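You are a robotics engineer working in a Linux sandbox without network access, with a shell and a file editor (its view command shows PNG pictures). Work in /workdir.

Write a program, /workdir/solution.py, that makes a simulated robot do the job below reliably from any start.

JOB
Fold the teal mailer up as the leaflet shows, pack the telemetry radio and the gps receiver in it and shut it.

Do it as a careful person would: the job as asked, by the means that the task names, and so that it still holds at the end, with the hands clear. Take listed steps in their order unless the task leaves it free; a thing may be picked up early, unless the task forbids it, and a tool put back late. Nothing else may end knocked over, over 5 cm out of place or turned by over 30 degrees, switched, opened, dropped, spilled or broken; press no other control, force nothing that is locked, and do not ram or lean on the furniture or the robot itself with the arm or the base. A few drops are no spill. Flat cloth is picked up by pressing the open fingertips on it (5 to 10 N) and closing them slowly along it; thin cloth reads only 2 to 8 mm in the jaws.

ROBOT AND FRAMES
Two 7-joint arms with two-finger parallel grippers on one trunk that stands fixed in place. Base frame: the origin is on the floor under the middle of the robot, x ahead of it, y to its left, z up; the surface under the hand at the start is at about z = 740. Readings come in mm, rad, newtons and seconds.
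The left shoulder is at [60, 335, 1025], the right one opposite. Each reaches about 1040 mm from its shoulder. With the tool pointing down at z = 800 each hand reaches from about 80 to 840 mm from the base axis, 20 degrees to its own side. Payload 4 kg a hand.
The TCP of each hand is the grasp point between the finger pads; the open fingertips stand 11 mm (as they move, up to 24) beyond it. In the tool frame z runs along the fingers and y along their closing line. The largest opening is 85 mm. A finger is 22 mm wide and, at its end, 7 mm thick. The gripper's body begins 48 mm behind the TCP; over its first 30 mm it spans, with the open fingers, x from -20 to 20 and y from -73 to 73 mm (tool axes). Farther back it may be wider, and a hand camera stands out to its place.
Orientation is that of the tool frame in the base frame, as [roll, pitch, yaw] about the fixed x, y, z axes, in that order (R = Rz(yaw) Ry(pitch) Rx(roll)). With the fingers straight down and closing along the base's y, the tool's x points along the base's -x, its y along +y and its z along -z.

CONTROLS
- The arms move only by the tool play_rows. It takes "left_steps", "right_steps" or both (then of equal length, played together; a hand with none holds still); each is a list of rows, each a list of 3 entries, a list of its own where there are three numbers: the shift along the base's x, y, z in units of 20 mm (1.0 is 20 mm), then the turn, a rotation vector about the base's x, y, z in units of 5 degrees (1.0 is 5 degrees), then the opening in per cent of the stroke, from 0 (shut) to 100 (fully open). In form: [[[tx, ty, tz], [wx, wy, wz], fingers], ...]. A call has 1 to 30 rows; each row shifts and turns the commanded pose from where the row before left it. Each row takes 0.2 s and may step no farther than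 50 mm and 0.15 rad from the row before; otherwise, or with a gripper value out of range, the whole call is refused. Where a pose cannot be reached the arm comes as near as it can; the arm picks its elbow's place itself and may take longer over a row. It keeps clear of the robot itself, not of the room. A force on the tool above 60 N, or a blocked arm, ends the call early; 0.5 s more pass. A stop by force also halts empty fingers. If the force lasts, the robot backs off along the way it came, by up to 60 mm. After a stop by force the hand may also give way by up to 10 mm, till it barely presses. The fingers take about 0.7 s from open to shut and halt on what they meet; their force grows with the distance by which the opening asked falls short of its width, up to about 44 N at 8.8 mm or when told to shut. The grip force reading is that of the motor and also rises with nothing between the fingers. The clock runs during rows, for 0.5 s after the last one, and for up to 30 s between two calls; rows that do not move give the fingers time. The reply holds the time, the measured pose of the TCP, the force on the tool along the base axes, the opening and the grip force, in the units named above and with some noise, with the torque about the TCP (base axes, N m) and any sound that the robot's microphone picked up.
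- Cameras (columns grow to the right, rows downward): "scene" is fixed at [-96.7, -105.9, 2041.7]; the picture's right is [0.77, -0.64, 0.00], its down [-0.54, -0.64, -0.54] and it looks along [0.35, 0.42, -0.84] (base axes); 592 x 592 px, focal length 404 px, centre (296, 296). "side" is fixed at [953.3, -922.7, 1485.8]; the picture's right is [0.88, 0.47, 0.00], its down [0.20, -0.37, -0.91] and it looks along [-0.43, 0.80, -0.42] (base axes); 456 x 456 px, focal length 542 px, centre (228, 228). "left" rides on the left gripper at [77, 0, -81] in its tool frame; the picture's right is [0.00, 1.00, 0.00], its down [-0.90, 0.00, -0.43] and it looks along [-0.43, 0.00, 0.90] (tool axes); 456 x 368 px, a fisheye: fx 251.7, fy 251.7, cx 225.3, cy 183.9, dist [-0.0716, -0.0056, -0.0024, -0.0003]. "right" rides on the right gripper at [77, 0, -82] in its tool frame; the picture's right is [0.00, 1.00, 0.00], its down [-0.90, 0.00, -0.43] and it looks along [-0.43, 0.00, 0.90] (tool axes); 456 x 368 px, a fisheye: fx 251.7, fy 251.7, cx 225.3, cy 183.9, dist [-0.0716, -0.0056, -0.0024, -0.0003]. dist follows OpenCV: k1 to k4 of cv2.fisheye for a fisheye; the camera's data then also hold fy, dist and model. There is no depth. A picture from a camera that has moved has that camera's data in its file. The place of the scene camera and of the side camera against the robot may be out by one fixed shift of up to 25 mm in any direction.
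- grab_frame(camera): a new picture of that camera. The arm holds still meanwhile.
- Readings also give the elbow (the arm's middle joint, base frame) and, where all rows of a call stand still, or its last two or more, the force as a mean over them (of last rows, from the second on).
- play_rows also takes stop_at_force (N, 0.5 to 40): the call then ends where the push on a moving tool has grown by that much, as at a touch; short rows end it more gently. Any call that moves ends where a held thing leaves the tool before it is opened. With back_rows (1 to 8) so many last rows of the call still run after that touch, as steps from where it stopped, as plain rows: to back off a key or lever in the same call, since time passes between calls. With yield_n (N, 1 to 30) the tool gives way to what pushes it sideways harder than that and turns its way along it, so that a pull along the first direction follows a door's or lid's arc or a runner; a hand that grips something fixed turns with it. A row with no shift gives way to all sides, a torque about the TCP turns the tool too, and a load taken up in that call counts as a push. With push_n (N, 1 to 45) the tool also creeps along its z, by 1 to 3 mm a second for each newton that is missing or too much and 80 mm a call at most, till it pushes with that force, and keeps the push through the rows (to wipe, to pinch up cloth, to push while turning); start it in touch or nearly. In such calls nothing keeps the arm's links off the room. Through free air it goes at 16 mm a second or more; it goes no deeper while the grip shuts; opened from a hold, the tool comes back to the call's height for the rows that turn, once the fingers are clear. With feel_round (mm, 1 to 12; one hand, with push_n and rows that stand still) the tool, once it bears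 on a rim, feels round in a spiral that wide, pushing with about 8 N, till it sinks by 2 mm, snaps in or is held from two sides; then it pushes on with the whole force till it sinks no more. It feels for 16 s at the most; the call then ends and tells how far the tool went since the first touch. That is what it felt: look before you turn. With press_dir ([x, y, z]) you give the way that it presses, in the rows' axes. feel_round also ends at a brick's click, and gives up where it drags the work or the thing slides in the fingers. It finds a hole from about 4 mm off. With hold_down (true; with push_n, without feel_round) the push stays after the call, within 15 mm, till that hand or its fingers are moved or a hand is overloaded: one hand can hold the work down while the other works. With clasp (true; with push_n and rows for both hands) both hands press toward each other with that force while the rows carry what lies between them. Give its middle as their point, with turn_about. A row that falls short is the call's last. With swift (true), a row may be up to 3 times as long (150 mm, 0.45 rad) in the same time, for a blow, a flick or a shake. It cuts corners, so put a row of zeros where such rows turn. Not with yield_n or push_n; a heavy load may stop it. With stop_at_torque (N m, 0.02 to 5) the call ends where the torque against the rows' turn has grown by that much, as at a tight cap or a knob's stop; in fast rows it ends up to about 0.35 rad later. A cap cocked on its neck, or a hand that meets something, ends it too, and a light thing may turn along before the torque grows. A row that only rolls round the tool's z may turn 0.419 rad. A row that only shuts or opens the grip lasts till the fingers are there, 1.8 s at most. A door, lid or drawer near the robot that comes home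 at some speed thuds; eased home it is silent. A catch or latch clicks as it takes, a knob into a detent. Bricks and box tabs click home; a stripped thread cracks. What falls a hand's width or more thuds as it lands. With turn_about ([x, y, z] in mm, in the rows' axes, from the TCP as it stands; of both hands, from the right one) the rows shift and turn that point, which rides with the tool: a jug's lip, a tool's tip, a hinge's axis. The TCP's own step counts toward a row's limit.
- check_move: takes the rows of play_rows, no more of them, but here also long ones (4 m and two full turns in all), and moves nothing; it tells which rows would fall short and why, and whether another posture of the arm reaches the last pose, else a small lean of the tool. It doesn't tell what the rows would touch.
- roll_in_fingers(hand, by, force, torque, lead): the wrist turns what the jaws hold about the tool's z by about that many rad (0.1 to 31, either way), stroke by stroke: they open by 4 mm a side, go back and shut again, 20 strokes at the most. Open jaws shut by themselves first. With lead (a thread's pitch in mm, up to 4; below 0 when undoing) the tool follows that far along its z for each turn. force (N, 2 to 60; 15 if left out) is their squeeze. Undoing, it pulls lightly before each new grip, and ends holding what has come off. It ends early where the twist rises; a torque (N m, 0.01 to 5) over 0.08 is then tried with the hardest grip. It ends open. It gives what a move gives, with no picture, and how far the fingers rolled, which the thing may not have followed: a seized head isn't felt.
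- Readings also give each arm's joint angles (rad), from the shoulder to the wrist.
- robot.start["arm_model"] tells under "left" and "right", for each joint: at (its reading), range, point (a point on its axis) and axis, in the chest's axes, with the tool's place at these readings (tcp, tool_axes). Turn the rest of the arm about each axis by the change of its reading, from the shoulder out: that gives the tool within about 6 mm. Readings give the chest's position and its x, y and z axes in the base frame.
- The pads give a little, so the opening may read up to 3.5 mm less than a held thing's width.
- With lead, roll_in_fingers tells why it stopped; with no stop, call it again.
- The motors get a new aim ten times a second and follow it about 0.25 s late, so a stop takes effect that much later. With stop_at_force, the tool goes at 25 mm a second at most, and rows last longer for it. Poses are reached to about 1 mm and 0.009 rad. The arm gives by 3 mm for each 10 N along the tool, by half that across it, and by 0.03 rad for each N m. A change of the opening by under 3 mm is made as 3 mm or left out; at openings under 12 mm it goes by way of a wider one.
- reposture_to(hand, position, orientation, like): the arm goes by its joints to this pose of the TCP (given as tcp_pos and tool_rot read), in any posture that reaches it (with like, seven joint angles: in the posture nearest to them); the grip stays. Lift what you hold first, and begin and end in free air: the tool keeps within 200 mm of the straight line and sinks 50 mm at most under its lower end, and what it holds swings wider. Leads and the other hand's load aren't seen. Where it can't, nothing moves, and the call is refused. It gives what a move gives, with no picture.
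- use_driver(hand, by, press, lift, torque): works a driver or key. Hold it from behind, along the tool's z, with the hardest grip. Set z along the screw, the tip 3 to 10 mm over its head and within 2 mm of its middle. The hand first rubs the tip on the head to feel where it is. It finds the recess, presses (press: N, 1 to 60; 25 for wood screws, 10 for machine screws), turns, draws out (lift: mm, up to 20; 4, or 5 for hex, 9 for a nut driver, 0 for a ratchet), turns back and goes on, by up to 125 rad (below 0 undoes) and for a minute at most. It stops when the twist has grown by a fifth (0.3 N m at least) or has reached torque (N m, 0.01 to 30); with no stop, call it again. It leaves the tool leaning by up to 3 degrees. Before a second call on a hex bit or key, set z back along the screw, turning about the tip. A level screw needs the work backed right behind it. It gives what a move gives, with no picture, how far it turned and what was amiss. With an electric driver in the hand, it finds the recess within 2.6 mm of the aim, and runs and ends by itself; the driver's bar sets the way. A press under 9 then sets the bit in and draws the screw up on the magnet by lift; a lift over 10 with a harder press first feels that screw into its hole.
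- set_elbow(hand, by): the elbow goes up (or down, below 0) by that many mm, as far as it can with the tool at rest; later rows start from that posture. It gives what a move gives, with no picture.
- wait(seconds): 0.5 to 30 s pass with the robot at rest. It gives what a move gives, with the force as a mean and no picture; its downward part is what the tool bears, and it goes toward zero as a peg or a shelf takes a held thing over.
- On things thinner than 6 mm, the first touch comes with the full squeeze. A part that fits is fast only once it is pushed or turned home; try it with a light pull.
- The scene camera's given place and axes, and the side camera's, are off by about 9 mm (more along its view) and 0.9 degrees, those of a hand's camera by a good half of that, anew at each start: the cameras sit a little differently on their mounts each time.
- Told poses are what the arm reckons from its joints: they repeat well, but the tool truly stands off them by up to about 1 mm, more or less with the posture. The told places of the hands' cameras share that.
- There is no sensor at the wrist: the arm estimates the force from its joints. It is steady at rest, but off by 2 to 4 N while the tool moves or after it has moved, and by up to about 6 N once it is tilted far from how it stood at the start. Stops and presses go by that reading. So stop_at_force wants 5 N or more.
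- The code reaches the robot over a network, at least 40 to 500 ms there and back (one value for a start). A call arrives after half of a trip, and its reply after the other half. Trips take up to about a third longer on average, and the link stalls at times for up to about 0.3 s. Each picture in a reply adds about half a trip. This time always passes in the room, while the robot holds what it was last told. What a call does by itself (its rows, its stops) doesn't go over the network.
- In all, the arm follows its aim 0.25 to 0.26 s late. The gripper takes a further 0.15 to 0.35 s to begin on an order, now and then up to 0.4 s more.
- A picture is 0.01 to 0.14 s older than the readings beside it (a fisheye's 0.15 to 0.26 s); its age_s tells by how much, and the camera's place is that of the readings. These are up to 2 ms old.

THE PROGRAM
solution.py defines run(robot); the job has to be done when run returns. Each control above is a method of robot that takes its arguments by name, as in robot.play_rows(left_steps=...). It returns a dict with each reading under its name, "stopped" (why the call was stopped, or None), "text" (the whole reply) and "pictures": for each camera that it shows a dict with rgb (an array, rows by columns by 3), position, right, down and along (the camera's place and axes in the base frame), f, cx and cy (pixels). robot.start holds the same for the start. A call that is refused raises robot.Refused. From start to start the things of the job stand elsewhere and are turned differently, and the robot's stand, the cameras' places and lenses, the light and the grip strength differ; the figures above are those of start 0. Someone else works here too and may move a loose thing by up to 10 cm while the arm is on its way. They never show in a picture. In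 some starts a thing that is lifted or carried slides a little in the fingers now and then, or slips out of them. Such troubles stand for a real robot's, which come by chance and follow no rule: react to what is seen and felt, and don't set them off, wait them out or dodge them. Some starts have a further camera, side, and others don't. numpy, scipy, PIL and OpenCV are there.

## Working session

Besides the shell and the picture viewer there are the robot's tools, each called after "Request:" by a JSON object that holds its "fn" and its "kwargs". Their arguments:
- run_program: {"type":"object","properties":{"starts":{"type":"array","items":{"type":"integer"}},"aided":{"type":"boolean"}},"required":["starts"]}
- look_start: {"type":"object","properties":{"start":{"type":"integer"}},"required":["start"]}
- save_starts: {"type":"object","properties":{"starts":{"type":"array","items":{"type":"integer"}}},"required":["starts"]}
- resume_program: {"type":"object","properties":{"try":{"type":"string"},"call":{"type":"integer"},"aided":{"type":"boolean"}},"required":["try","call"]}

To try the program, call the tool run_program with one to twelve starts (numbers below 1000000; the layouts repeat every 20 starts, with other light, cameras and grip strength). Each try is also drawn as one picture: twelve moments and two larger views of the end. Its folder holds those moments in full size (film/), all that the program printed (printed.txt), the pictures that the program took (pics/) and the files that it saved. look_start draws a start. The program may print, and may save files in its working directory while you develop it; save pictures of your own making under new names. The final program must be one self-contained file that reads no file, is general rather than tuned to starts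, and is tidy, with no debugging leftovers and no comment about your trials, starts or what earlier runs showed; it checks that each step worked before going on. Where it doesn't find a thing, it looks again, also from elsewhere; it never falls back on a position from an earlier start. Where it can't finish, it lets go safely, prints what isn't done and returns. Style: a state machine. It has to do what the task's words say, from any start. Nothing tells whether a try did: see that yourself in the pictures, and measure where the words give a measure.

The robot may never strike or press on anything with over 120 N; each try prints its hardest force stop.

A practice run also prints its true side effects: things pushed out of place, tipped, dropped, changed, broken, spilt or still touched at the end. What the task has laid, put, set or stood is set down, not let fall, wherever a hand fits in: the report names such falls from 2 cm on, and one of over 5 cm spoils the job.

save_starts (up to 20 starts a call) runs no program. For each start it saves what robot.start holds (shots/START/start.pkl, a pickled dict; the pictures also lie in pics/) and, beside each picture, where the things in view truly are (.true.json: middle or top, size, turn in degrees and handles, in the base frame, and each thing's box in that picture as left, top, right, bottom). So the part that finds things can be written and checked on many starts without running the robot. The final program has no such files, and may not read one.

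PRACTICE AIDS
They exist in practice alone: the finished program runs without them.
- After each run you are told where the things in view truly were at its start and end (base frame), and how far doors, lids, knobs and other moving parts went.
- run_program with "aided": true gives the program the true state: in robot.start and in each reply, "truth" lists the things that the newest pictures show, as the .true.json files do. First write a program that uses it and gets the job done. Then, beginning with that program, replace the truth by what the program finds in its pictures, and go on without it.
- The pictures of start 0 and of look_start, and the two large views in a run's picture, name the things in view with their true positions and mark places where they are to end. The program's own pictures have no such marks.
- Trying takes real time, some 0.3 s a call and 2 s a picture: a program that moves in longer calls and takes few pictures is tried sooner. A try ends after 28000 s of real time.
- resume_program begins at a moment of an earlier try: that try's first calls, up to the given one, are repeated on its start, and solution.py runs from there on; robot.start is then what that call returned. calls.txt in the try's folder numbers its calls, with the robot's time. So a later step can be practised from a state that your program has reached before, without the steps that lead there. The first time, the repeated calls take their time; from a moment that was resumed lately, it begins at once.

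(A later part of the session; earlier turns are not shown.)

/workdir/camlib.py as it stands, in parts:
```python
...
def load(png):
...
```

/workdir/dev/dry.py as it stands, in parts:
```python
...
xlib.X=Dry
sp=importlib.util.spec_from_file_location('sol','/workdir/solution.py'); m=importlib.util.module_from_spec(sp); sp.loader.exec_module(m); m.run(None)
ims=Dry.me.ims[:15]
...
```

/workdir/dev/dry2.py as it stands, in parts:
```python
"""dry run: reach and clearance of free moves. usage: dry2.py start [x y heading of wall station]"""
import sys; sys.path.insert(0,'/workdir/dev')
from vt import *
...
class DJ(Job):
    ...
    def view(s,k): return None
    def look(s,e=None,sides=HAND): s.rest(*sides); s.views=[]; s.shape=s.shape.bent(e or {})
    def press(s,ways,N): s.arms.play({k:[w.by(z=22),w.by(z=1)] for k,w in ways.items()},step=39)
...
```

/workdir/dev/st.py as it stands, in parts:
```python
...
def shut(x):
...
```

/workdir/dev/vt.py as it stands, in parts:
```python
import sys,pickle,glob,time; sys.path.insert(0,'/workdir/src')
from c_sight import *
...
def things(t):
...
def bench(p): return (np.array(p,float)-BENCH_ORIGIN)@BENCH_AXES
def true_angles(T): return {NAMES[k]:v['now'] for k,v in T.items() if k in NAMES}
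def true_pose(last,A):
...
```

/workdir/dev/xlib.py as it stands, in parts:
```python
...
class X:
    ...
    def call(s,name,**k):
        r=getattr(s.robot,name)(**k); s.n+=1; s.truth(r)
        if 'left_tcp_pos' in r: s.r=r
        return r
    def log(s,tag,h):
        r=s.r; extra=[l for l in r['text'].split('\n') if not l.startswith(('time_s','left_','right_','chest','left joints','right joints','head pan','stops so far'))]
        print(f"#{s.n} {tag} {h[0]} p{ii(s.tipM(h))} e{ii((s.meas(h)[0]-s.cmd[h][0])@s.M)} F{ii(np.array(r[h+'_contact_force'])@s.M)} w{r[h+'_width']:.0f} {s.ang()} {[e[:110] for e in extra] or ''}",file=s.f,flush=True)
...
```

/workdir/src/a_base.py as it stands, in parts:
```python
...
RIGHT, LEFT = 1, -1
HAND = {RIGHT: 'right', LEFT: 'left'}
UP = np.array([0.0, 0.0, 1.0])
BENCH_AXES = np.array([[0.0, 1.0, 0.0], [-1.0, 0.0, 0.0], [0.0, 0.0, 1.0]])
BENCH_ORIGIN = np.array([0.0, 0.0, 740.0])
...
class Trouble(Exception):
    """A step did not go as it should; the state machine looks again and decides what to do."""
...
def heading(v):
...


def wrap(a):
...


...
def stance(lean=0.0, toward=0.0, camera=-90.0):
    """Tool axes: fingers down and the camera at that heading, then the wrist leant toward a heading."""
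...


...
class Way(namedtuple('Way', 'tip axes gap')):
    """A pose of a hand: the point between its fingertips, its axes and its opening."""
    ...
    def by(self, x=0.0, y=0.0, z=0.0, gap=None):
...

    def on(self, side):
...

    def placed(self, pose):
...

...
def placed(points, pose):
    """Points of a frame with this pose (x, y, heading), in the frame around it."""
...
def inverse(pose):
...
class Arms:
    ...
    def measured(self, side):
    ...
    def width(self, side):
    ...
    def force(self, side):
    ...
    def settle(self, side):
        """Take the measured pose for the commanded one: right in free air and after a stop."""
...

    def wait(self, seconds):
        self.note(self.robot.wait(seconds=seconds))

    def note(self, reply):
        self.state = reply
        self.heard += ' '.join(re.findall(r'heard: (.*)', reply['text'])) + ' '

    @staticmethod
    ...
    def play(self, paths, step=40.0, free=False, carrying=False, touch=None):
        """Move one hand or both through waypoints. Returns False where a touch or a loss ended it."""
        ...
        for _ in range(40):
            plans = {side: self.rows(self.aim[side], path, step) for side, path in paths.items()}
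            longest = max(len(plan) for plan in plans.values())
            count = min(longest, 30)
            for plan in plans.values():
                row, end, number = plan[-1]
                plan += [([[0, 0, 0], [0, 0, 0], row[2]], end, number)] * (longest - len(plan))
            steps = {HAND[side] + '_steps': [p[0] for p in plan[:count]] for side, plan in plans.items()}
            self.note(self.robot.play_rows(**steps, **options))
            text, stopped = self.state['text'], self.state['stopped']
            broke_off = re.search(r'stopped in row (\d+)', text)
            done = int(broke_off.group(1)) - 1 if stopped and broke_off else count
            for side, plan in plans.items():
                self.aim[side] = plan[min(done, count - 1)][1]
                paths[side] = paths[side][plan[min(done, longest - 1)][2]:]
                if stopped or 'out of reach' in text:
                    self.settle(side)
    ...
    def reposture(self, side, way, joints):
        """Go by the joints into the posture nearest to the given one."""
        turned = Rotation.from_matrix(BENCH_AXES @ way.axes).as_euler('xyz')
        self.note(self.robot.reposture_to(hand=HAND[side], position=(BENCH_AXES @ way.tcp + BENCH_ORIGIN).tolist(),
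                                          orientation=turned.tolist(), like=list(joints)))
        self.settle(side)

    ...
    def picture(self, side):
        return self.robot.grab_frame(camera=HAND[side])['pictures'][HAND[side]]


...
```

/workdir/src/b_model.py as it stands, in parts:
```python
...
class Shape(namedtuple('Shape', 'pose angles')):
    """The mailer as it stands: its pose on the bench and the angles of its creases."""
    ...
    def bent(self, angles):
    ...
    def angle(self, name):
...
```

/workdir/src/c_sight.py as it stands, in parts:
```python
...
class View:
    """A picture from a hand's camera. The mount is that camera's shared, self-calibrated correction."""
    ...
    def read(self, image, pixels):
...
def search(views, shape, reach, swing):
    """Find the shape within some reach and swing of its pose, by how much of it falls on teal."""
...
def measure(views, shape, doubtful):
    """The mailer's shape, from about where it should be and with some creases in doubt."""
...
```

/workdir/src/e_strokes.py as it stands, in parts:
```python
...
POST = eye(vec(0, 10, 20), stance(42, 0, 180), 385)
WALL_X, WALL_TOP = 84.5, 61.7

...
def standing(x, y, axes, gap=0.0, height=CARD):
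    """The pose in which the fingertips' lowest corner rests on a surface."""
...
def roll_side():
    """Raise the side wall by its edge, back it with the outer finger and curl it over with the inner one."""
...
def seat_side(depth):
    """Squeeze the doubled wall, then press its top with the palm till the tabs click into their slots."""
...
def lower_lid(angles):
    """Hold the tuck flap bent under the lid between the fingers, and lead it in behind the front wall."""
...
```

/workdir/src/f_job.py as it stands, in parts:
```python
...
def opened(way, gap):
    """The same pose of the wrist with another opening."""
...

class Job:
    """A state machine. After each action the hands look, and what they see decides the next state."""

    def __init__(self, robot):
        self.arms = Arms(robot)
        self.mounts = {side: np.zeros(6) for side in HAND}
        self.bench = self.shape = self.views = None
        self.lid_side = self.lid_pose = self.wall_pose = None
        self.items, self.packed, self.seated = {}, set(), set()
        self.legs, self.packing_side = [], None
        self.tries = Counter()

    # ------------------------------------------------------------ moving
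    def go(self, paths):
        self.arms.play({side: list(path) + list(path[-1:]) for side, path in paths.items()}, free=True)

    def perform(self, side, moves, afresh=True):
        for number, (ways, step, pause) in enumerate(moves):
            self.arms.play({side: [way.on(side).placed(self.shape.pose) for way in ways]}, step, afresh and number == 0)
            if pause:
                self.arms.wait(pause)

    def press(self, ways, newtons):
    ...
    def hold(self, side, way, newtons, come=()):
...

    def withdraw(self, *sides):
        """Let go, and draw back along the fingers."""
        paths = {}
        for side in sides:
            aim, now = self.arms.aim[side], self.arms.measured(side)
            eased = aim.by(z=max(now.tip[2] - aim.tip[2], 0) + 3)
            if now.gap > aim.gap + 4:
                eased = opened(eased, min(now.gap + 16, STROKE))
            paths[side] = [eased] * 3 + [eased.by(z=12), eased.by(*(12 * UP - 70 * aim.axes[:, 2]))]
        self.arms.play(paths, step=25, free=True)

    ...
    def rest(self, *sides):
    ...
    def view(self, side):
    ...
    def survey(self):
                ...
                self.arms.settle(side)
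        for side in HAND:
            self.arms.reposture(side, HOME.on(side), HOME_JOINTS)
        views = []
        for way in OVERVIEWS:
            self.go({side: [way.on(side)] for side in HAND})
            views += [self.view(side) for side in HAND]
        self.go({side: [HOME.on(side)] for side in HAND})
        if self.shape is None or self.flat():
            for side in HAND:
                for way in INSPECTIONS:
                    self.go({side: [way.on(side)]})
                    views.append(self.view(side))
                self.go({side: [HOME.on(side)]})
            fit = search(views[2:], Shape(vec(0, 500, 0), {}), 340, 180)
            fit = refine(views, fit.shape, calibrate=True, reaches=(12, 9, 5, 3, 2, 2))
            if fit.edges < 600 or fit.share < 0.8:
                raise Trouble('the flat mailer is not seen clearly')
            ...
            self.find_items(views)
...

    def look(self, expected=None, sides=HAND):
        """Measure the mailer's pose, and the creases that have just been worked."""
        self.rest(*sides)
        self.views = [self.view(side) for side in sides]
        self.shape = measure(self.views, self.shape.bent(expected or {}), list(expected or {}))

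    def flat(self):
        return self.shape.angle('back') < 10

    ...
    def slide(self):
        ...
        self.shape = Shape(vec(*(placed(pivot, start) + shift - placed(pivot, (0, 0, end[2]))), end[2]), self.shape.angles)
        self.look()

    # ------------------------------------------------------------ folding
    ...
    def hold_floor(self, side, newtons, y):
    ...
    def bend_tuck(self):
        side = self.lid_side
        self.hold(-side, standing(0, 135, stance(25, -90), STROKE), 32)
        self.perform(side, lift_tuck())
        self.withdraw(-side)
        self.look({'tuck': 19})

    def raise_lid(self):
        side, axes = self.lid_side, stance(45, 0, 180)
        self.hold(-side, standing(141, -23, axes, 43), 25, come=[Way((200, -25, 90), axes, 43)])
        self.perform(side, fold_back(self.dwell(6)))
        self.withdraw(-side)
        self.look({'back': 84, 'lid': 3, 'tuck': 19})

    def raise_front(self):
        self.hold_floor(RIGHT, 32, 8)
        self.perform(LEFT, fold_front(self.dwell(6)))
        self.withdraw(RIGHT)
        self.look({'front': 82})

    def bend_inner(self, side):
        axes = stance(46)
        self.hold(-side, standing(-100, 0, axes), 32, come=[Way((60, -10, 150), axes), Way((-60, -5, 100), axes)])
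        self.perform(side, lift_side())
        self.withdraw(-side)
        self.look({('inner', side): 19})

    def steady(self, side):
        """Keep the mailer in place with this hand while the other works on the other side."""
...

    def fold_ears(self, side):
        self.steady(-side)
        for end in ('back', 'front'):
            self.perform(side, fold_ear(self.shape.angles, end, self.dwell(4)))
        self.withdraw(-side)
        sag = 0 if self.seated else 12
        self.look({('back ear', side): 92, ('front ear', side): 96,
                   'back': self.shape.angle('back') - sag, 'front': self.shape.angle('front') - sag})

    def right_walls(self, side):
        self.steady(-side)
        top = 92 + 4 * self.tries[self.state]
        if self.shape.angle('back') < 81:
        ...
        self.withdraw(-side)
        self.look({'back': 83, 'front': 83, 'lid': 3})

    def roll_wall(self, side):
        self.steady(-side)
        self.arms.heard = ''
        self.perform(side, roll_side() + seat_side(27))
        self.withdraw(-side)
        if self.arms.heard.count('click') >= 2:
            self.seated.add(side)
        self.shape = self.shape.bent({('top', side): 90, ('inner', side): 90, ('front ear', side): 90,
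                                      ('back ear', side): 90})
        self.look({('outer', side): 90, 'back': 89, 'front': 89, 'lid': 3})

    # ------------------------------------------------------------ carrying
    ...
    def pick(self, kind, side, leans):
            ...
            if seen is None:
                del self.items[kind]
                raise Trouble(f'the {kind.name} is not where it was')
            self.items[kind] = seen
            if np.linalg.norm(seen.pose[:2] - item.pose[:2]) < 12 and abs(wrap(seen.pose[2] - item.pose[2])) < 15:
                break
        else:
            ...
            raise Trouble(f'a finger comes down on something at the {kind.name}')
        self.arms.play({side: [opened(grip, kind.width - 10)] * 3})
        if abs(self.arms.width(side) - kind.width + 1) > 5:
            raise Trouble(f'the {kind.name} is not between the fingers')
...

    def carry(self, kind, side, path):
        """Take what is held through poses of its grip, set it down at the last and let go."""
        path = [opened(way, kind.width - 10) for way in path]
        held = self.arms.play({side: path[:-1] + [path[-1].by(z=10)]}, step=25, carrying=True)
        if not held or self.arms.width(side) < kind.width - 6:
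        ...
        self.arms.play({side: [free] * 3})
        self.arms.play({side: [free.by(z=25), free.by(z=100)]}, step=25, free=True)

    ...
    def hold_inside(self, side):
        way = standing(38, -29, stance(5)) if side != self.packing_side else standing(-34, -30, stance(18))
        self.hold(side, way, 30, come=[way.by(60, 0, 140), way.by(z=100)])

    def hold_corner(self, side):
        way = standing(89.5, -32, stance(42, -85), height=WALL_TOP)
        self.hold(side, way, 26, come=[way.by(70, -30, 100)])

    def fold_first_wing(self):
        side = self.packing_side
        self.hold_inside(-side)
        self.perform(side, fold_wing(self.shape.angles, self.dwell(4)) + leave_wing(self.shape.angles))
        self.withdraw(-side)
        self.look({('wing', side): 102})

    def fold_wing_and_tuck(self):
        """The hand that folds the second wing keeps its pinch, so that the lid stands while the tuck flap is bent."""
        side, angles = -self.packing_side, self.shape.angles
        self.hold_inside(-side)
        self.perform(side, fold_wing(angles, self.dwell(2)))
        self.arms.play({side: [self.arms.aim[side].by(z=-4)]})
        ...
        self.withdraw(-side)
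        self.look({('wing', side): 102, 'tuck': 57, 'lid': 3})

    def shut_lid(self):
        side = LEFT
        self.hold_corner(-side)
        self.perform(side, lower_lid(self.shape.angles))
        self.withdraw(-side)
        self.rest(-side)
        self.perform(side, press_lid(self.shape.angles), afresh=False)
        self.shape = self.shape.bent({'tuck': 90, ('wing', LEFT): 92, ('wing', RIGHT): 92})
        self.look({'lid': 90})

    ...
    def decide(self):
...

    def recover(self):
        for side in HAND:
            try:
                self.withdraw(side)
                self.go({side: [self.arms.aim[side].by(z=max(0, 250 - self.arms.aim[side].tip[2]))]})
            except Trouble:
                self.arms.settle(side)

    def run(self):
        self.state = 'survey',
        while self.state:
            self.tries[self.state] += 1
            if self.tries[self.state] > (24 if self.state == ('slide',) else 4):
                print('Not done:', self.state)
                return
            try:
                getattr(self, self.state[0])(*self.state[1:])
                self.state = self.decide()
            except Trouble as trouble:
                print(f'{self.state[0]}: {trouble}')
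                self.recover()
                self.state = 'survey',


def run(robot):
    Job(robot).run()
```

```bash
cd /workdir; python3 - <<'E'
import re
p='src/f_job.py'; s=open(p).read()
def rep(a,b,n=1):
    global s
    assert s.count(a)>=1,a
    if n==1: assert s.count(a)==1,(a,s.count(a))
    s=s.replace(a,b)
rep('''        self.legs, self.packing_side = [], None
        self.tries = Counter()
''','''        self.legs, self.packing_side, self.carrier = [], None, None
        self.state, self.tries, self.worked = ('survey',), Counter(), {}
''')
rep('''    def perform(self, side, moves, afresh=True):
        for number, (ways, step, pause) in enumerate(moves):
            self.arms.play({side: [way.on(side).placed(self.shape.pose) for way in ways]}, step, afresh and number == 0)
            if pause:
                self.arms.wait(pause)
''','''    def round_lid(self, side, goal):
        """A waypoint for a hand that turns its camera between inward and forward, clear of the raised lid."""
        ends = [way.placed(inverse(self.shape.pose)).on(side) for way in (self.arms.aim[side], goal)]
        inward_ends = sum(abs(heading(way.axes[:, 0])) > 150 for way in ends)
        if self.flat() or inward_ends != 1 or min(way.tip[0] for way in ends) > 185:
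            return []
        return [CORNER.by(gap=ends[1].gap).on(side).placed(self.shape.pose)]

    def perform(self, side, moves, afresh=True):
        for number, (ways, step, pause) in enumerate(moves):
            path = [way.on(side).placed(self.shape.pose) for way in ways]
            if afresh and number == 0:
                self.arms.play({side: self.round_lid(side, path[0]) + path}, step, free=True)
            else:
                self.arms.play({side: path}, step)
            if pause:
                self.arms.wait(pause)
''')
rep('''        self.arms.play({side: list(path) + list(path[-1:]) for side, path in paths.items()}, free=True)
''','''        self.arms.play({side: self.round_lid(side, path[0]) + path + path[-1:] for side, path in paths.items()}, free=True)
''')
rep('''    def withdraw(self, *sides):
        """Let go, and draw back along the fingers."""
''','''    def withdraw(self, *sides, away=(0, 0, 70)):
        """Let go, and draw away."""
''')
rep('''eased.by(z=12), eased.by(*(12 * UP - 70 * aim.axes[:, 2]))]''','''eased.by(z=12), eased.by(side * away[0], away[1], 12 + away[2])]''')
rep('''    def look(self, expected=None, sides=HAND):
        """Measure the mailer's pose, and the creases that have just been worked."""
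        self.rest(*sides)
        self.views = [self.view(side) for side in sides]
        self.shape = measure(self.views, self.shape.bent(expected or {}), list(expected or {}))
''','''    def look(self, hopeful=True):
        """Measure the mailer's pose, and the creases that have just been worked."""
        self.rest(*HAND)
        self.views = [self.view(side) for side in HAND]
        self.shape = measure(self.views, self.shape.bent(self.worked) if hopeful else self.shape, list(self.worked))
        self.worked = {}

    def check(self):
        self.look(hopeful=False)
''')
# actions announce the creases they work
rep('''        side = self.lid_side
        self.hold(-side, standing(0, 135''','''        side, self.worked = self.lid_side, {'tuck': 19}
        self.hold(-side, standing(0, 135''')
rep("self.look({'tuck': 19})","self.look()")
rep('''        side, axes = self.lid_side, stance(45, 0, 180)
''','''        side, axes = self.lid_side, stance(45, 0, 180)
        self.worked = {'back': 84, 'lid': 3, 'tuck': 19}
''')
rep("self.look({'back': 84, 'lid': 3, 'tuck': 19})","self.look()")
rep('''        self.hold_floor(RIGHT, 32, 8)
''','''        self.worked = {'front': 82}
        self.hold_floor(RIGHT, 32, 8)
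''')
rep("self.look({'front': 82})","self.look()")
rep('''        axes = stance(46)
''','''        axes, self.worked = stance(46), {('inner', side): 19}
''')
rep("self.look({('inner', side): 19})","self.look()")
rep('''    def fold_ears(self, side):
        self.steady(-side)
''','''    def fold_ears(self, side):
        sag = 0 if self.seated else 12
        self.worked = {'back': self.shape.angle('back') - sag, 'front': self.shape.angle('front') - sag,
                       ('back ear', side): 92, ('front ear', side): 96}
        self.steady(-side)
''')
rep('''        sag = 0 if self.seated else 12
        self.look({('back ear', side): 92, ('front ear', side): 96,
                   'back': self.shape.angle('back') - sag, 'front': self.shape.angle('front') - sag})
''','''        self.look()
''')
rep('''    def right_walls(self, side):
''','''    def right_walls(self, side):
        self.worked = {'back': 83, 'front': 83, 'lid': 3}
''')
rep("self.look({'back': 83, 'front': 83, 'lid': 3})","self.look()")
rep('''    def roll_wall(self, side):
        self.steady(-side)
        self.arms.heard = ''
        self.perform(side, roll_side() + seat_side(27))
''','''    def roll_wall(self, side):
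        self.worked = {('outer', side): 90, ('top', side): 90, ('inner', side): 90, 'back': 89, 'front': 89, 'lid': 3}
        self.steady(-side)
        self.arms.heard = ''
        self.perform(side, roll_side() + seat_side(25 + 2 * min(self.tries[self.state], 3)))
''')
rep('''            self.seated.add(side)
        self.shape = self.shape.bent({('top', side): 90, ('inner', side): 90, ('front ear', side): 90,
                                      ('back ear', side): 90})
        self.look({('outer', side): 90, 'back': 89, 'front': 89, 'lid': 3})
''','''            self.seated.add(side)
            self.shape = self.shape.bent({name: self.worked.pop(name) for name in (('top', side), ('inner', side))})
            self.shape = self.shape.bent({('front ear', side): 90, ('back ear', side): 90})
        self.look()
''')
rep('''        self.hold(side, way, 26, come=[way.by(70, -30, 100)])''','''        self.hold(side, way, 26, come=[Way((150, -20, 140), stance(25, -70))])''')
rep('''        side = self.packing_side
        self.hold_inside(-side)
''','''        side = self.packing_side
        self.worked = {('wing', side): 102}
        self.hold_inside(-side)
''')
rep("self.look({('wing', side): 102})","self.look()")
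rep('''        side, angles = -self.packing_side, self.shape.angles
''','''        side, angles = -self.packing_side, self.shape.angles
        self.worked = {'lid': 3, ('wing', side): 102, 'tuck': 57}
''')
rep("self.look({('wing', side): 102, 'tuck': 57, 'lid': 3})","self.look()")
rep('''        side = LEFT
        self.hold_corner(-side)
        self.perform(side, lower_lid(self.shape.angles))
        self.withdraw(-side)
''','''        side, self.worked = LEFT, {'lid': 90}
        self.hold_corner(-side)
        self.perform(side, lower_lid(self.shape.angles))
        self.withdraw(-side, away=(70, 15, 15))
''')
rep("self.look({'lid': 90})","self.look()")
rep('''        self.arms.play({side: [opened(grip, kind.width - 10)] * 3})
''','''        self.arms.play({side: [opened(grip, kind.width - 10)] * 3})
''')
rep('''        path = [opened(way, kind.width - 10) for way in path]
''','''        path, self.carrier = [opened(way, kind.width - 10) for way in path], side
''')
rep('''            del self.items[kind]
            raise Trouble(f'the {kind.name} has slipped out of the fingers')
        self.arms.play({side: [path[-1].by(z=-0.5)]}, touch=9)
''','''            self.carrier = None
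            del self.items[kind]
            raise Trouble(f'the {kind.name} has slipped out of the fingers')
        self.arms.play({side: [path[-1].by(z=-0.5)]}, touch=9)
        self.carrier = None
''')
i=s.index('    def recover(self):')
s=s[:i]+'''    def recover(self):
        """Set down what is held, let go and raise both hands."""
        for side in HAND:
            try:
                aim = self.arms.aim[side]
                if side == self.carrier:
                    self.carrier = None
                    self.arms.play({side: [aim.by(z=8 - aim.tip[2])]}, touch=9)
                if aim.tip[2] < 200:
                    self.withdraw(side, away=-60 * aim.axes[:, 2] * (side, 1, 1))
                    self.go({side: [self.arms.aim[side].by(z=max(0, 220 - self.arms.aim[side].tip[2]))]})
            except Trouble:
                self.arms.settle(side)

    def run(self):
        while self.state:
            self.tries[self.state] += 1
            if self.tries[self.state] > TRIES.get(self.state[0], 4):
                print(f'Not done: "{describe(self.state)}" keeps failing, so the mailer is left unfinished.')
                return
            try:
                getattr(self, self.state[0])(*self.state[1:])
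                self.state = self.decide()
            except Trouble as trouble:
                print(f'{describe(self.state)}: {trouble}')
                self.recover()
                self.state = ('survey',) if self.bench is None or self.state[0] in ('survey', 'check') else ('check',)
        print('The mailer is folded, packed and shut.')


def describe(state):
    return ' '.join([state[0].replace('_', ' ')] + [HAND.get(part) or part.name for part in state[1:]])


def run(robot):
    Job(robot).run()
'''
rep('''class Job:
''','''TRIES = {'slide': 24, 'check': 12, 'survey': 8}


class Job:
''')
open(p,'w').write(s)
p='src/e_strokes.py'; s=open(p).read()
rep('''WALL_X, WALL_TOP''','''CORNER = Way((200, -25, 160), stance(12, 0, -105))
WALL_X, WALL_TOP''')
open(p,'w').write(s)
p='src/a_base.py'; s=open(p).read()
rep('''    def wait(self, seconds):
        self.note(self.robot.wait(seconds=seconds))

    def note(self, reply):
        self.state = reply
        self.heard += ' '.join(re.findall(r'heard: (.*)', reply['text'])) + ' '
''','''    def call(self, control, **arguments):
        try:
            self.state = getattr(self.robot, control)(**arguments)
        except self.robot.Refused as refusal:
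            raise Trouble(f'{control} is refused: {refusal}') from refusal
        self.heard += ' '.join(re.findall(r'heard: (.*)', self.state['text'])) + ' '

    def wait(self, seconds):
        self.call('wait', seconds=seconds)
''')
rep("self.note(self.robot.play_rows(**steps, **options))","self.call('play_rows', **steps, **options)")
rep('''        self.note(self.robot.reposture_to(hand=HAND[side], position=(BENCH_AXES @ way.tcp + BENCH_ORIGIN).tolist(),
                                          orientation=turned.tolist(), like=list(joints)))
''','''        self.call('reposture_to', hand=HAND[side], position=(BENCH_AXES @ way.tcp + BENCH_ORIGIN).tolist(),
                  orientation=turned.tolist(), like=list(joints))
''')
open(p,'w').write(s)
p='dev/dry2.py'; s=open(p).read()
rep("def look(s,e=None,sides=HAND): s.rest(*sides); s.views=[]; s.shape=s.shape.bent(e or {})","def look(s,hopeful=True): s.rest(*HAND); s.views=[]; s.shape=s.shape.bent(s.worked); s.worked={}")
open(p,'w').write(s)
E
python3 dev/dry2.py 5
```

```text
start [-51.1 502.1   2.2] lid 1 [ 40. 380.   0.] wall [  0. 495.   0.] [array([-278.8,  666.9,  153. ]), array([282., 496.,   0.])]
  bend_inner 1 | card wris 2.8 l(100,0,67)
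  bend_inner -1 | card wris 2.8 r(-100,0,67)
  roll_wall -1 | card pad -4.0 l(-84,0,22) | card pal -13.5 l(-84,25,3)
  fold_ears 1 | card pad -4.7 l(-84,-4,28)
  roll_wall 1 | card pad -4.7 l(-84,-4,28) | card pad -4.7 r(83,0,22) | card pal -12.0 r(84,25,3)
  pack telemetry radio | card out 1.6 l(-59,-6,128)
  pack gps receiver | card out -3.1 r(25,13,110)
  fold_first_wing | card out -1.8 r(37,-29,4)
  fold_wing_and_tuck | card in 3.8 l(33,-30,5) | card pad -4.9 r(46,52,101) | card pad 1.5 l(-89,-31,70)
  shut_lid | card pad 1.5 r(89,-31,70) | HAND 3.8 r(89,-31,85)out+/cam | j4 0.1 r(159,-16,100)
The mailer is folded, packed and shut.
slides 2 time 546.4000000000001 calls 210
```

```bash
cd /workdir; python3 - <<'E'
p='src/f_job.py'; s=open(p).read()
def rep(a,b):
    global s
    assert s.count(a)==1,(a,s.count(a))
    s=s.replace(a,b)
rep("eased.by(z=12), eased.by(side * away[0], away[1], 12 + away[2])]","eased.by(z=6), eased.by(side * away[0], away[1], 6 + away[2])]")
rep("away=(70, 15, 15)","away=(70, 15, 10)")
rep("[free.by(z=25), free.by(z=100)]","[free.by(z=20), free.by(*(20 * UP - 85 * free.axes[:, 2]))]")
rep("standing(38, -29, stance(5))","standing(33, -29, stance(5))")
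open(p,'w').write(s)
E
cat > dev/wrap.py <<'E'
"""dev wrapper: logs estimates against truth, saves views and job states"""
import sys,pickle,os,time,copy,traceback; sys.path[:0]=['/workdir/dev','/workdir/src']
from vt import *
import f_job; from f_job import *
SHORT={'front':'F','back':'B','lid':'LID','tuck':'T'}
for s,S in((1,'R'),(-1,'L')): SHORT.update({(a,s):S+b for a,b in(('front ear','FE'),('back ear','BE'),('outer','O'),('top','T'),('inner','I'),('wing','W'))})
def ii(v): return '('+','.join('%d'%round(a) for a in v)+')'
def f1(v): return '('+','.join('%.1f'%a for a in v)+')'
class Proxy:
    def __init__(s,robot,f):
        s.r=robot; s.f=f; s.n=0; s.start=robot.start; s.Refused=robot.Refused; s.T={}; s.last={}; s.job=None; s.truth(robot.start); s.verbose=False; s.t=0
    def truth(s,r):
        t=things(r.get('truth'))
        if t: s.last=t; s.T.update(t)
    def __getattr__(s,name):
        def call(**k):
            s.n+=1; r=getattr(s.r,name)(**k); s.truth(r); s.t=r.get('time_s',s.t)
            extra=[l[:130] for l in r['text'].split('\n') if l and not l.startswith(('time_s','left_','right_','chest','left joints','right joints','head pan','stops so far'))]
            if name!='grab_frame' and (extra or s.verbose):
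                J=s.job; out=[]
                for sd in HAND:
                    if HAND[sd]+'_steps' in k or name=='wait' and False:
                        old=J.arms.state; J.arms.state=r; w=J.arms.measured(sd); F=J.arms.force(sd); J.arms.state=old
                        pose=J.shape.pose if J.shape else (0,0,0)
                        out.append('%s%s F%s w%d'%(HAND[sd][0],ii(w.placed(inverse(pose)).tip),ii(F),w.gap))
                print('    #%d'%s.n,*out,s.changes() if s.verbose else '',*extra,file=s.f,flush=True)
            return r
        return call
    def changes(s):
        A=true_angles(s.T); old=s.__dict__.setdefault('shown',{}); ch={k:v for k,v in A.items() if abs(v-old.get(k,0))>2}; old.update(ch)
        return ' '.join('%s=%d'%(SHORT[k],v) for k,v in ch.items())
def true_items(T):
    out={}
    for kind in(RADIO,GPS):
        t=T.get(kind.name)
        if t:
            c=bench(t['centre']); out[kind]=(c,wrap(t['yaw']+90),t['tilt'])
    return out
class DevJob(Job):
    def log(s,*a): print(*a,file=s.px.f,flush=True)
    def view(s,side):
        pic=s.arms.picture(side); s.shots.append(dict(pic=pic,side=side,n=s.px.n,state=s.state,truth=dict(s.px.last),T=dict(s.px.T),mount=s.mounts[side].copy(),shape=s.shape,worked=dict(s.worked),way=s.arms.aim[side]))
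        return View(pic,side,s.mounts[side])
    def compare(s,names):
        A=true_angles(s.px.T); tp=true_pose(s.px.last,A) if A else None
        names=[k for k in PANELS if k in names or (k in A and abs(A[k]-s.shape.angle(k))>6)]
        return 'pose%s'%f1(s.shape.pose)+('' if tp is None else ' err%s'%f1((*(s.shape.pose-tp)[:2],wrap(s.shape.pose[2]-tp[2]))))+' '+' '.join('%s=%d%s'%(SHORT[k],s.shape.angle(k),'/%d'%A[k] if k in A else '') for k in names)
    def look(s,hopeful=True):
        w=list(s.worked); t=time.process_time()
        try: Job.look(s,hopeful)
        finally: s.log('  look',s.compare(w),'cpu%.1f'%(time.process_time()-t))
    def items_line(s):
        T=true_items(s.px.T); out=[]
        for k,it in s.items.items():
            out.append(k.name[:3]+ii(it.pose))
            if k in s.packed: out.append('in'+ii((*placed(it.pose[:2],inverse(s.shape.pose)),wrap(it.pose[2]-s.shape.pose[2]))))
            if k in T:
                c=placed((18.0*(k is RADIO),0),it.pose); out.append('err%s z%d t%d'%(ii((*(c-T[k][0][:2]),(wrap(2*(it.pose[2]-T[k][1]))/2)*(k is RADIO))),T[k][0][2],T[k][2]))
        return ' '.join(out)
    def survey(s):
        Job.survey(s); s.log('  survey',s.compare([]),s.items_line(),'lid',s.lid_side,ii(s.lid_pose),'wall',ii(s.wall_pose))
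    def pick(s,kind,*a):
        r=Job.pick(s,kind,*a); s.log('  picked cam%d lean%d w%.1f'%(*r,s.arms.width(a[0])),s.items_line()); return r
    def pack(s,k): Job.pack(s,k); s.log('  packed',s.items_line())
    def park(s,k): Job.park(s,k); s.log('  parked',s.items_line())
    def recover(s):
        s.log('  TROUBLE',repr(sys.exc_info()[1])[:200]); Job.recover(s)
    def decide(s):
        r=Job.decide(s)
        keep={k:v for k,v in s.__dict__.items() if k not in('arms','px','shots','views','cfg','saved')}
        s.saved[s.px.n]=pickle.dumps(dict(job={**keep,'state':r},aim=s.arms.aim,T=s.px.T))
        s.log('#%d %ds'%(s.px.n,s.px.t),describe(r) if r else 'END', ii(s.legs[0]) if r==('slide',) else '')
        s.px.verbose=bool(r) and r[0] in s.cfg.get('verbose',())
        if r and (r[0] in s.cfg.get('stop',()) or describe(r) in s.cfg.get('stop',())): return None
        return r
def dev_run(robot,**cfg):
    f=open('log.txt','w'); px=Proxy(robot,f); J=DevJob(px); J.px=px; px.job=J; J.shots=[]; J.cfg=cfg; J.saved={}
    if cfg.get('resume'):
        folder,n=cfg['resume']; old=pickle.load(open(glob.glob(f'/workdir/runs/{folder}*/states.pkl')[0],'rb')); d=pickle.loads(old[n]); J.saved={k:v for k,v in old.items() if k<=n}
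        J.__dict__.update(d['job']); J.arms.aim=d['aim']; px.T={**d['T'],**px.T}; px.n=n; J.log('resumed',n,J.state)
        if 'left_tcp_pos' not in J.arms.state: J.arms.wait(0.5)
        px.verbose=J.state[0] in cfg.get('verbose',())
        if cfg.get('hook'): cfg['hook'](J)
    try: J.run()
    except Exception: J.log(traceback.format_exc())
    finally:
        J.log('final %ds'%px.t,' '.join('%s=%d'%(SHORT[k],v) for k,v in sorted(true_angles(px.T).items(),key=lambda a:SHORT[a[0]])))
        pickle.dump(J.shots,open('shots.pkl','wb')); pickle.dump(J.saved,open('states.pkl','wb'))
E
cat > build.py <<'E'
import re,sys,glob
parts=[re.sub(r'^from \w+ import \*\n','\n\n',open(p).read()) for p in sorted(glob.glob('/workdir/src/?_*.py'))]
open(sys.argv[1] if len(sys.argv)>1 else '/workdir/solution.py','w').write(''.join(parts))
E
cat > dv <<'E'
#!/bin/bash
# writes a dev solution.py with the given keyword arguments; a snapshot of src is taken so edits do not disturb a run
cat > /workdir/solution.py <<X
import sys; sys.path.insert(0,'/workdir/dev')
from wrap import *
def run(robot): dev_run(robot,$1)
X
E
chmod +x dv; ./dv ""; python3 -c "import solution"; python3 build.py v/final.py; python3 -c "import sys; sys.path.insert(0,'v'); import final"; wc v/final.py
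```

```text
 1490  8207 70049 v/final.py
```

Request:
{"fn": "run_program", "kwargs": {"starts": [5], "aided": true}}

```text
start 5: the program ran to its end; ended at 0 s after 0 calls; force stops 0; side effects: none; picture: runs/031_start5/film.png
truly, at the start (base frame, mm): teal mailer middle [502.0, 51.0, 741.0], turned -88.0 degrees; telemetry radio middle [673.0, 293.0, 748.0], turned 66.0 degrees; teal mailer inside top [506.0, 51.0, 743.0], turned -88.0 degrees; gps receiver middle [495.0, -283.0, 748.0], turned -111.0 degrees; teal mailer left inner wall middle [495.0, 234.0, 741.0], turned to 0.0 degrees (shut 90.0, open 0.0); teal mailer left wall top middle [496.0, 202.0, 741.0], turned to 0.0 degrees (shut 90.0, open 0.0); teal mailer left outer wall middle [498.0, 169.0, 741.0], turned to -0.0 degrees (shut 90.0, open 0.0); teal mailer left back ear middle [580.0, 163.0, 741.0], turned to 0.0 degrees (shut 90.0, open 0.0); teal mailer left front ear middle [416.0, 156.0, 741.0], turned to -0.0 degrees (shut 90.0, open 0.0); teal mailer left lid wing middle [664.0, 156.0, 741.0], turned to 0.0 degrees (shut 90.0, open 0.0); teal mailer right inner wall middle [509.0, -132.0, 741.0], turned to 0.0 degrees (shut 90.0, open 0.0); teal mailer back wall middle [586.0, 54.0, 741.0], turned to -0.0 degrees (shut 90.0, open 0.0); teal mailer front wall middle [419.0, 48.0, 741.0], turned to 0.0 degrees (shut 90.0, open 0.0); teal mailer right wall top middle [508.0, -100.0, 741.0], turned to 0.0 degrees (shut 90.0, open 0.0); teal mailer right outer wall middle [507.0, -67.0, 741.0], turned to -0.0 degrees (shut 90.0, open 0.0); teal mailer lid middle [668.0, 57.0, 741.0], turned to -0.0 degrees (shut 90.0, open 0.0)
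truly, at the end (base frame, mm): teal mailer middle [502.0, 51.0, 741.0], turned -88.0 degrees; telemetry radio middle [673.0, 293.0, 748.0], turned 66.0 degrees; teal mailer inside top [506.0, 51.0, 743.0], turned -88.0 degrees; gps receiver middle [495.0, -283.0, 748.0], turned -111.0 degrees; teal mailer left inner wall middle [495.0, 234.0, 741.0], turned to 0.0 degrees (shut 90.0, open 0.0); teal mailer left wall top middle [496.0, 202.0, 741.0], turned to 0.0 degrees (shut 90.0, open 0.0); teal mailer left outer wall middle [498.0, 169.0, 741.0], turned to -0.0 degrees (shut 90.0, open 0.0); teal mailer left back ear middle [580.0, 163.0, 741.0], turned to 0.0 degrees (shut 90.0, open 0.0); teal mailer left front ear middle [416.0, 156.0, 741.0], turned to -0.0 degrees (shut 90.0, open 0.0); teal mailer left lid wing middle [664.0, 156.0, 741.0], turned to 0.0 degrees (shut 90.0, open 0.0); teal mailer right inner wall middle [509.0, -132.0, 741.0], turned to 0.0 degrees (shut 90.0, open 0.0); teal mailer back wall middle [586.0, 54.0, 741.0], turned to -0.0 degrees (shut 90.0, open 0.0); teal mailer front wall middle [419.0, 48.0, 741.0], turned to 0.0 degrees (shut 90.0, open 0.0); teal mailer right wall top middle [508.0, -100.0, 741.0], turned to 0.0 degrees (shut 90.0, open 0.0); teal mailer right outer wall middle [507.0, -67.0, 741.0], turned to -0.0 degrees (shut 90.0, open 0.0); teal mailer lid middle [668.0, 57.0, 741.0], turned to -0.0 degrees (shut 90.0, open 0.0)
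truly, parts that move: teal mailer left inner wall turns from 90 (shut) to 0 (open) degrees: 0 at the start, 0 to 0 on the way, 0 at the end; teal mailer left wall top turns from 90 (shut) to 0 (open) degrees: 0 at the start, 0 to 0 on the way, 0 at the end; teal mailer left outer wall turns from 90 (shut) to 0 (open) degrees: -0 at the start, -0 to -0 on the way, -0 at the end; teal mailer left back ear turns from 90 (shut) to 0 (open) degrees: 0 at the start, 0 to 0 on the way, 0 at the end; teal mailer left front ear turns from 90 (shut) to 0 (open) degrees: -0 at the start, -0 to -0 on the way, -0 at the end; teal mailer left lid wing turns from 90 (shut) to 0 (open) degrees: 0 at the start, 0 to 0 on the way, 0 at the end; teal mailer right inner wall turns from 90 (shut) to 0 (open) degrees: 0 at the start, 0 to 0 on the way, 0 at the end; teal mailer back wall turns from 90 (shut) to 0 (open) degrees: -0 at the start, -0 to -0 on the way, -0 at the end
```

```bash
cd /workdir; ./ll
```

```text
Traceback (most recent call last):
  File "/workdir/dev/wrap.py", line 84, in dev_run
    try: J.run()
         ~~~~~^^
  File "/workdir/src/f_job.py", line 523, in run
    getattr(self, self.state[0])(*self.state[1:])
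    ~~~~~~~~~~~~~~~~~~~~~~~~~~~~^^^^^^^^^^^^^^^^^
  File "/workdir/dev/wrap.py", line 61, in survey
    Job.survey(s); s.log('  survey',s.compare([]),s.items_line(),'lid',s.lid_side,ii(s.lid_pose),'wall',ii(s.wall_pose))
    ~~~~~~~~~~^^^
  File "/workdir/src/f_job.py", line 125, in survey
    self.go({side: [Way(HOME.on(side).tip, here.axes, STROKE)]})
    ~~~~~~~^^^^^^^^^^^^^^^^^^^^^^^^^^^^^^^^^^^^^^^^^^^^^^^^^^^^^
  File "/workdir/src/f_job.py", line 59, in go
    self.arms.play({side: self.round_lid(side, path[0]) + path + path[-1:] for side, path in paths.items()}, free=True)
                          ~~~~~~~~~~~~~~^^^^^^^^^^^^^^^
  File "/workdir/src/f_job.py", line 63, in round_lid
    ends = [way.placed(inverse(self.shape.pose)).on(side) for way in (self.arms.aim[side], goal)]
                               ^^^^^^^^^^^^^^^
AttributeError: 'NoneType' object has no attribute 'pose'

final 0s B=0 F=0 LBE=0 LFE=0 LI=0 LID=0 LO=0 LT=0 LW=0 RI=0 RO=0 RT=0
```

```bash
cd /workdir; python3 - <<'E'
p='src/f_job.py'; s=open(p).read()
def rep(a,b):
    global s
    assert s.count(a)==1,(a,s.count(a))
    s=s.replace(a,b)
rep("self.bench = self.shape = self.views = None","self.shape, self.bench, self.views = Shape(vec(0, 500, 0), {}), None, []")
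rep("if self.shape is None or self.flat():","if self.flat():")
rep("search(views[2:], Shape(vec(0, 500, 0), {}), 340, 180)","search(views[2:], Shape(vec(0, 500, 0), self.shape.angles), 340, 180)")
open(p,'w').write(s)
E
```

```text
(no output)
```

Request:
{"fn": "run_program", "kwargs": {"starts": [5], "aided": true}}

```text
start 5: the program ran to its end; ended at 137 s after 69 calls; force stops 0; side effects: none; picture: runs/032_start5/film.png
truly, at the start (base frame, mm): teal mailer middle [502.0, 51.0, 741.0], turned -88.0 degrees; telemetry radio middle [673.0, 293.0, 748.0], turned 66.0 degrees; teal mailer inside top [506.0, 51.0, 743.0], turned -88.0 degrees; gps receiver middle [495.0, -283.0, 748.0], turned -111.0 degrees; teal mailer left inner wall middle [495.0, 234.0, 741.0], turned to 0.0 degrees (shut 90.0, open 0.0); teal mailer left wall top middle [496.0, 202.0, 741.0], turned to 0.0 degrees (shut 90.0, open 0.0); teal mailer left outer wall middle [498.0, 169.0, 741.0], turned to -0.0 degrees (shut 90.0, open 0.0); teal mailer left back ear middle [580.0, 163.0, 741.0], turned to 0.0 degrees (shut 90.0, open 0.0); teal mailer left front ear middle [416.0, 156.0, 741.0], turned to -0.0 degrees (shut 90.0, open 0.0); teal mailer left lid wing middle [664.0, 156.0, 741.0], turned to 0.0 degrees (shut 90.0, open 0.0); teal mailer right inner wall middle [509.0, -132.0, 741.0], turned to 0.0 degrees (shut 90.0, open 0.0); teal mailer back wall middle [586.0, 54.0, 741.0], turned to -0.0 degrees (shut 90.0, open 0.0); teal mailer front wall middle [419.0, 48.0, 741.0], turned to 0.0 degrees (shut 90.0, open 0.0); teal mailer right wall top middle [508.0, -100.0, 741.0], turned to 0.0 degrees (shut 90.0, open 0.0); teal mailer right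 outer wall middle [507.0, -67.0, 741.0], turned to -0.0 degrees (shut 90.0, open 0.0); teal mailer lid middle [668.0, 57.0, 741.0], turned to -0.0 degrees (shut 90.0, open 0.0)
truly, at the end (base frame, mm): teal mailer middle [375.0, -44.0, 742.0], turned -90.0 degrees; telemetry radio middle [673.0, 293.0, 748.0], turned 66.0 degrees; teal mailer inside top [379.0, -44.0, 743.0], turned -90.0 degrees; gps receiver middle [495.0, -283.0, 748.0], turned -111.0 degrees; teal mailer right lid wing middle [440.0, -142.0, 853.0], turned to 0.1 degrees (shut 90.0, open 0.0); teal mailer left lid wing middle [440.0, 55.0, 853.0], turned to 0.2 degrees (shut 90.0, open 0.0); teal mailer tuck flap middle [438.0, -44.0, 930.0], turned to 19.3 degrees (shut 90.0, open 0.0); teal mailer right back ear middle [435.0, -152.0, 769.0], turned to -5.4 degrees (shut 90.0, open 0.0); teal mailer left back ear middle [434.0, 65.0, 769.0], turned to -5.4 degrees (shut 90.0, open 0.0); teal mailer lid middle [440.0, -44.0, 852.0], turned to 1.4 degrees (shut 90.0, open 0.0); teal mailer left inner wall middle [374.0, 139.0, 742.0], turned to 0.0 degrees (shut 90.0, open 0.0); teal mailer right inner wall middle [376.0, -227.0, 742.0], turned to 0.0 degrees (shut 90.0, open 0.0); teal mailer left wall top middle [374.0, 107.0, 742.0], turned to 0.2 degrees (shut 90.0, open 0.0); teal mailer right wall top middle [376.0, -195.0, 742.0], turned to 0.1 degrees (shut 90.0, open 0.0); teal mailer left outer wall middle [375.0, 74.0, 742.0], turned to -0.0 degrees (shut 90.0, open 0.0); teal mailer right outer wall middle [375.0, -162.0, 741.0], turned to 0.0 degrees (shut 90.0, open 0.0)
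truly, parts that move: teal mailer left inner wall turns from 90 (shut) to 0 (open) degrees: 0 at the start, 0 to 0 on the way, 0 at the end; teal mailer left wall top turns from 90 (shut) to 0 (open) degrees: 0 at the start, 0 to 0.4 on the way, 0.2 at the end; teal mailer left outer wall turns from 90 (shut) to 0 (open) degrees: -0 at the start, -0.1 to 0.7 on the way, -0 at the end; teal mailer left back ear turns from 90 (shut) to 0 (open) degrees: 0 at the start, -19.2 to 0.1 on the way, -5.4 at the end; teal mailer left front ear turns from 90 (shut) to 0 (open) degrees: -0 at the start, -0 to 0.1 on the way, 0.1 at the end; teal mailer left lid wing turns from 90 (shut) to 0 (open) degrees: 0 at the start, 0 to 0.2 on the way, 0.2 at the end; teal mailer right inner wall turns from 90 (shut) to 0 (open) degrees: 0 at the start, 0 to 0 on the way, 0 at the end; teal mailer back wall turns from 90 (shut) to 0 (open) degrees: -0 at the start, -0 to 144.8 on the way, 83.7 at the end
```

```bash
cd /workdir; ./ll
```

```text
  survey pose(-51.0,501.9,2.2) err(0.0,-0.2,-0.0)  tel(-279,666,153) err(-2,1,-3) z8 t0 gps(282,496,0) err(-1,1,0) z8 t0 lid 1 (40,380,0) wall (0,495,0)
#25 33s slide (40,380,0)
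  look pose(43.1,377.4,1.0) err(0.1,-0.1,0.1)  cpu0.2
#34 62s bend tuck 
  look pose(43.6,376.1,0.7) err(0.0,-0.0,0.0) T=18/18 cpu0.3
#50 91s raise lid 
    #65 l(-140,-22,12) F(1,1,-2) w33  stopped in row 3 (left hand): the held thing left the tool; the commanded pose is now the measured one
  look pose(44.2,375.8,0.3) err(0.2,0.8,-0.0) B=82/83 LID=5/1 T=16/19 cpu0.5
Traceback (most recent call last):
  File "/workdir/dev/wrap.py", line 84, in dev_run
    try: J.run()
         ~~~~~^^
  File "/workdir/src/f_job.py", line 524, in run
    self.state = self.decide()
                 ~~~~~~~~~~~^^
  File "/workdir/dev/wrap.py", line 69, in decide
    r=Job.decide(s)
  File "/workdir/src/f_job.py", line 493, in decide
    room = self.room()
  File "/workdir/src/f_job.py", line 365, in room
    stations = [self.lid_pose] * self.flat() + [self.wall_pose]
               ~~~~~~~~~~~~~~~~^~~~~~~~~~~~~
TypeError: can't multiply sequence by non-int of type 'numpy.bool'

final 136s B=83 F=0 LBE=-5 LFE=0 LI=0 LID=1 LO=0 LT=0 LW=0 RBE=-5 RFE=0 RI=0 RO=0 RT=0 RW=0 T=19
```

```bash
cd /workdir; python3 - <<'E'
p='src/f_job.py'; s=open(p).read()
def rep(a,b):
    global s
    assert s.count(a)==1,(a,s.count(a))
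    s=s.replace(a,b)
rep("return self.shape.angle('back') < 10","return bool(self.shape.angle('back') < 10)")
open(p,'w').write(s)
E
./dv "resume=('032',50)"
```

```text
(no output)
```

Request:
{"fn": "resume_program", "kwargs": {"try": "032_start5", "call": 50, "aided": true}}

```text
start 5: the program ran to its end; ended at 704 s after 280 calls; force stops 0; side effects: none; picture: runs/033_start5/film.png
truly, at the start (base frame, mm): teal mailer middle [502.0, 51.0, 741.0], turned -88.0 degrees; telemetry radio middle [673.0, 293.0, 748.0], turned 66.0 degrees; teal mailer inside top [506.0, 51.0, 743.0], turned -88.0 degrees; gps receiver middle [495.0, -283.0, 748.0], turned -111.0 degrees; teal mailer left inner wall middle [495.0, 234.0, 741.0], turned to 0.0 degrees (shut 90.0, open 0.0); teal mailer left wall top middle [496.0, 202.0, 741.0], turned to 0.0 degrees (shut 90.0, open 0.0); teal mailer left outer wall middle [498.0, 169.0, 741.0], turned to -0.0 degrees (shut 90.0, open 0.0); teal mailer left back ear middle [580.0, 163.0, 741.0], turned to 0.0 degrees (shut 90.0, open 0.0); teal mailer left front ear middle [416.0, 156.0, 741.0], turned to -0.0 degrees (shut 90.0, open 0.0); teal mailer left lid wing middle [664.0, 156.0, 741.0], turned to 0.0 degrees (shut 90.0, open 0.0); teal mailer right inner wall middle [509.0, -132.0, 741.0], turned to 0.0 degrees (shut 90.0, open 0.0); teal mailer back wall middle [586.0, 54.0, 741.0], turned to -0.0 degrees (shut 90.0, open 0.0); teal mailer front wall middle [419.0, 48.0, 741.0], turned to 0.0 degrees (shut 90.0, open 0.0); teal mailer right wall top middle [508.0, -100.0, 741.0], turned to 0.0 degrees (shut 90.0, open 0.0); teal mailer right outer wall middle [507.0, -67.0, 741.0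], turned to -0.0 degrees (shut 90.0, open 0.0); teal mailer lid middle [668.0, 57.0, 741.0], turned to -0.0 degrees (shut 90.0, open 0.0)
truly, at the end (base frame, mm): teal mailer middle [486.0, 15.0, 741.0], turned -87.0 degrees; telemetry radio middle [481.0, 38.0, 751.0], turned 38.0 degrees; teal mailer inside top [490.0, 15.0, 743.0], turned -87.0 degrees; gps receiver middle [495.0, -10.0, 751.0], turned -112.0 degrees; teal mailer left wall top middle [481.0, 100.0, 801.0], turned to 76.8 degrees (shut 90.0, open 0.0); teal mailer right wall top middle [490.0, -70.0, 801.0], turned to 88.6 degrees (shut 90.0, open 0.0); teal mailer left lid wing middle [482.0, 88.0, 785.0], turned to 100.4 degrees (shut 90.0, open 0.0); teal mailer left back ear middle [512.0, 102.0, 770.0], turned to 89.5 degrees (shut 90.0, open 0.0); teal mailer right lid wing middle [489.0, -57.0, 785.0], turned to 103.2 degrees (shut 90.0, open 0.0); teal mailer left outer wall middle [481.0, 103.0, 771.0], turned to 89.7 degrees (shut 90.0, open 0.0); teal mailer left inner wall middle [481.0, 96.0, 773.0], turned to 102.3 degrees (shut 90.0, open 0.0); teal mailer right outer wall middle [490.0, -73.0, 771.0], turned to 89.5 degrees (shut 90.0, open 0.0); teal mailer right back ear middle [521.0, -68.0, 770.0], turned to 89.5 degrees (shut 90.0, open 0.0); teal mailer right inner wall middle [490.0, -66.0, 772.0], turned to 90.7 degrees (shut 90.0, open 0.0); teal mailer right front ear middle [460.0, -72.0, 770.0], turned to 89.5 degrees (shut 90.0, open 0.0); teal mailer left front ear middle [451.0, 98.0, 770.0], turned to 89.5 degrees (shut 90.0, open 0.0)
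truly, parts that move: teal mailer left inner wall turns from 90 (shut) to 0 (open) degrees: 0 at the start, 0 to 125 on the way, 102.3 at the end; teal mailer left wall top turns from 90 (shut) to 0 (open) degrees: 0 at the start, 0 to 79.5 on the way, 76.8 at the end; teal mailer left outer wall turns from 90 (shut) to 0 (open) degrees: -0 at the start, -0.1 to 91.2 on the way, 89.7 at the end; teal mailer left back ear turns from 90 (shut) to 0 (open) degrees: 0 at the start, -20.7 to 159 on the way, 89.5 at the end; teal mailer left front ear turns from 90 (shut) to 0 (open) degrees: -0 at the start, -9.8 to 166.5 on the way, 89.5 at the end; teal mailer left lid wing turns from 90 (shut) to 0 (open) degrees: 0 at the start, 0 to 172 on the way, 100.4 at the end; teal mailer right inner wall turns from 90 (shut) to 0 (open) degrees: 0 at the start, 0 to 135.8 on the way, 90.7 at the end; teal mailer back wall turns from 90 (shut) to 0 (open) degrees: -0 at the start, -0 to 145.4 on the way, 89.1 at the end
The mailer is folded, packed and shut.
```

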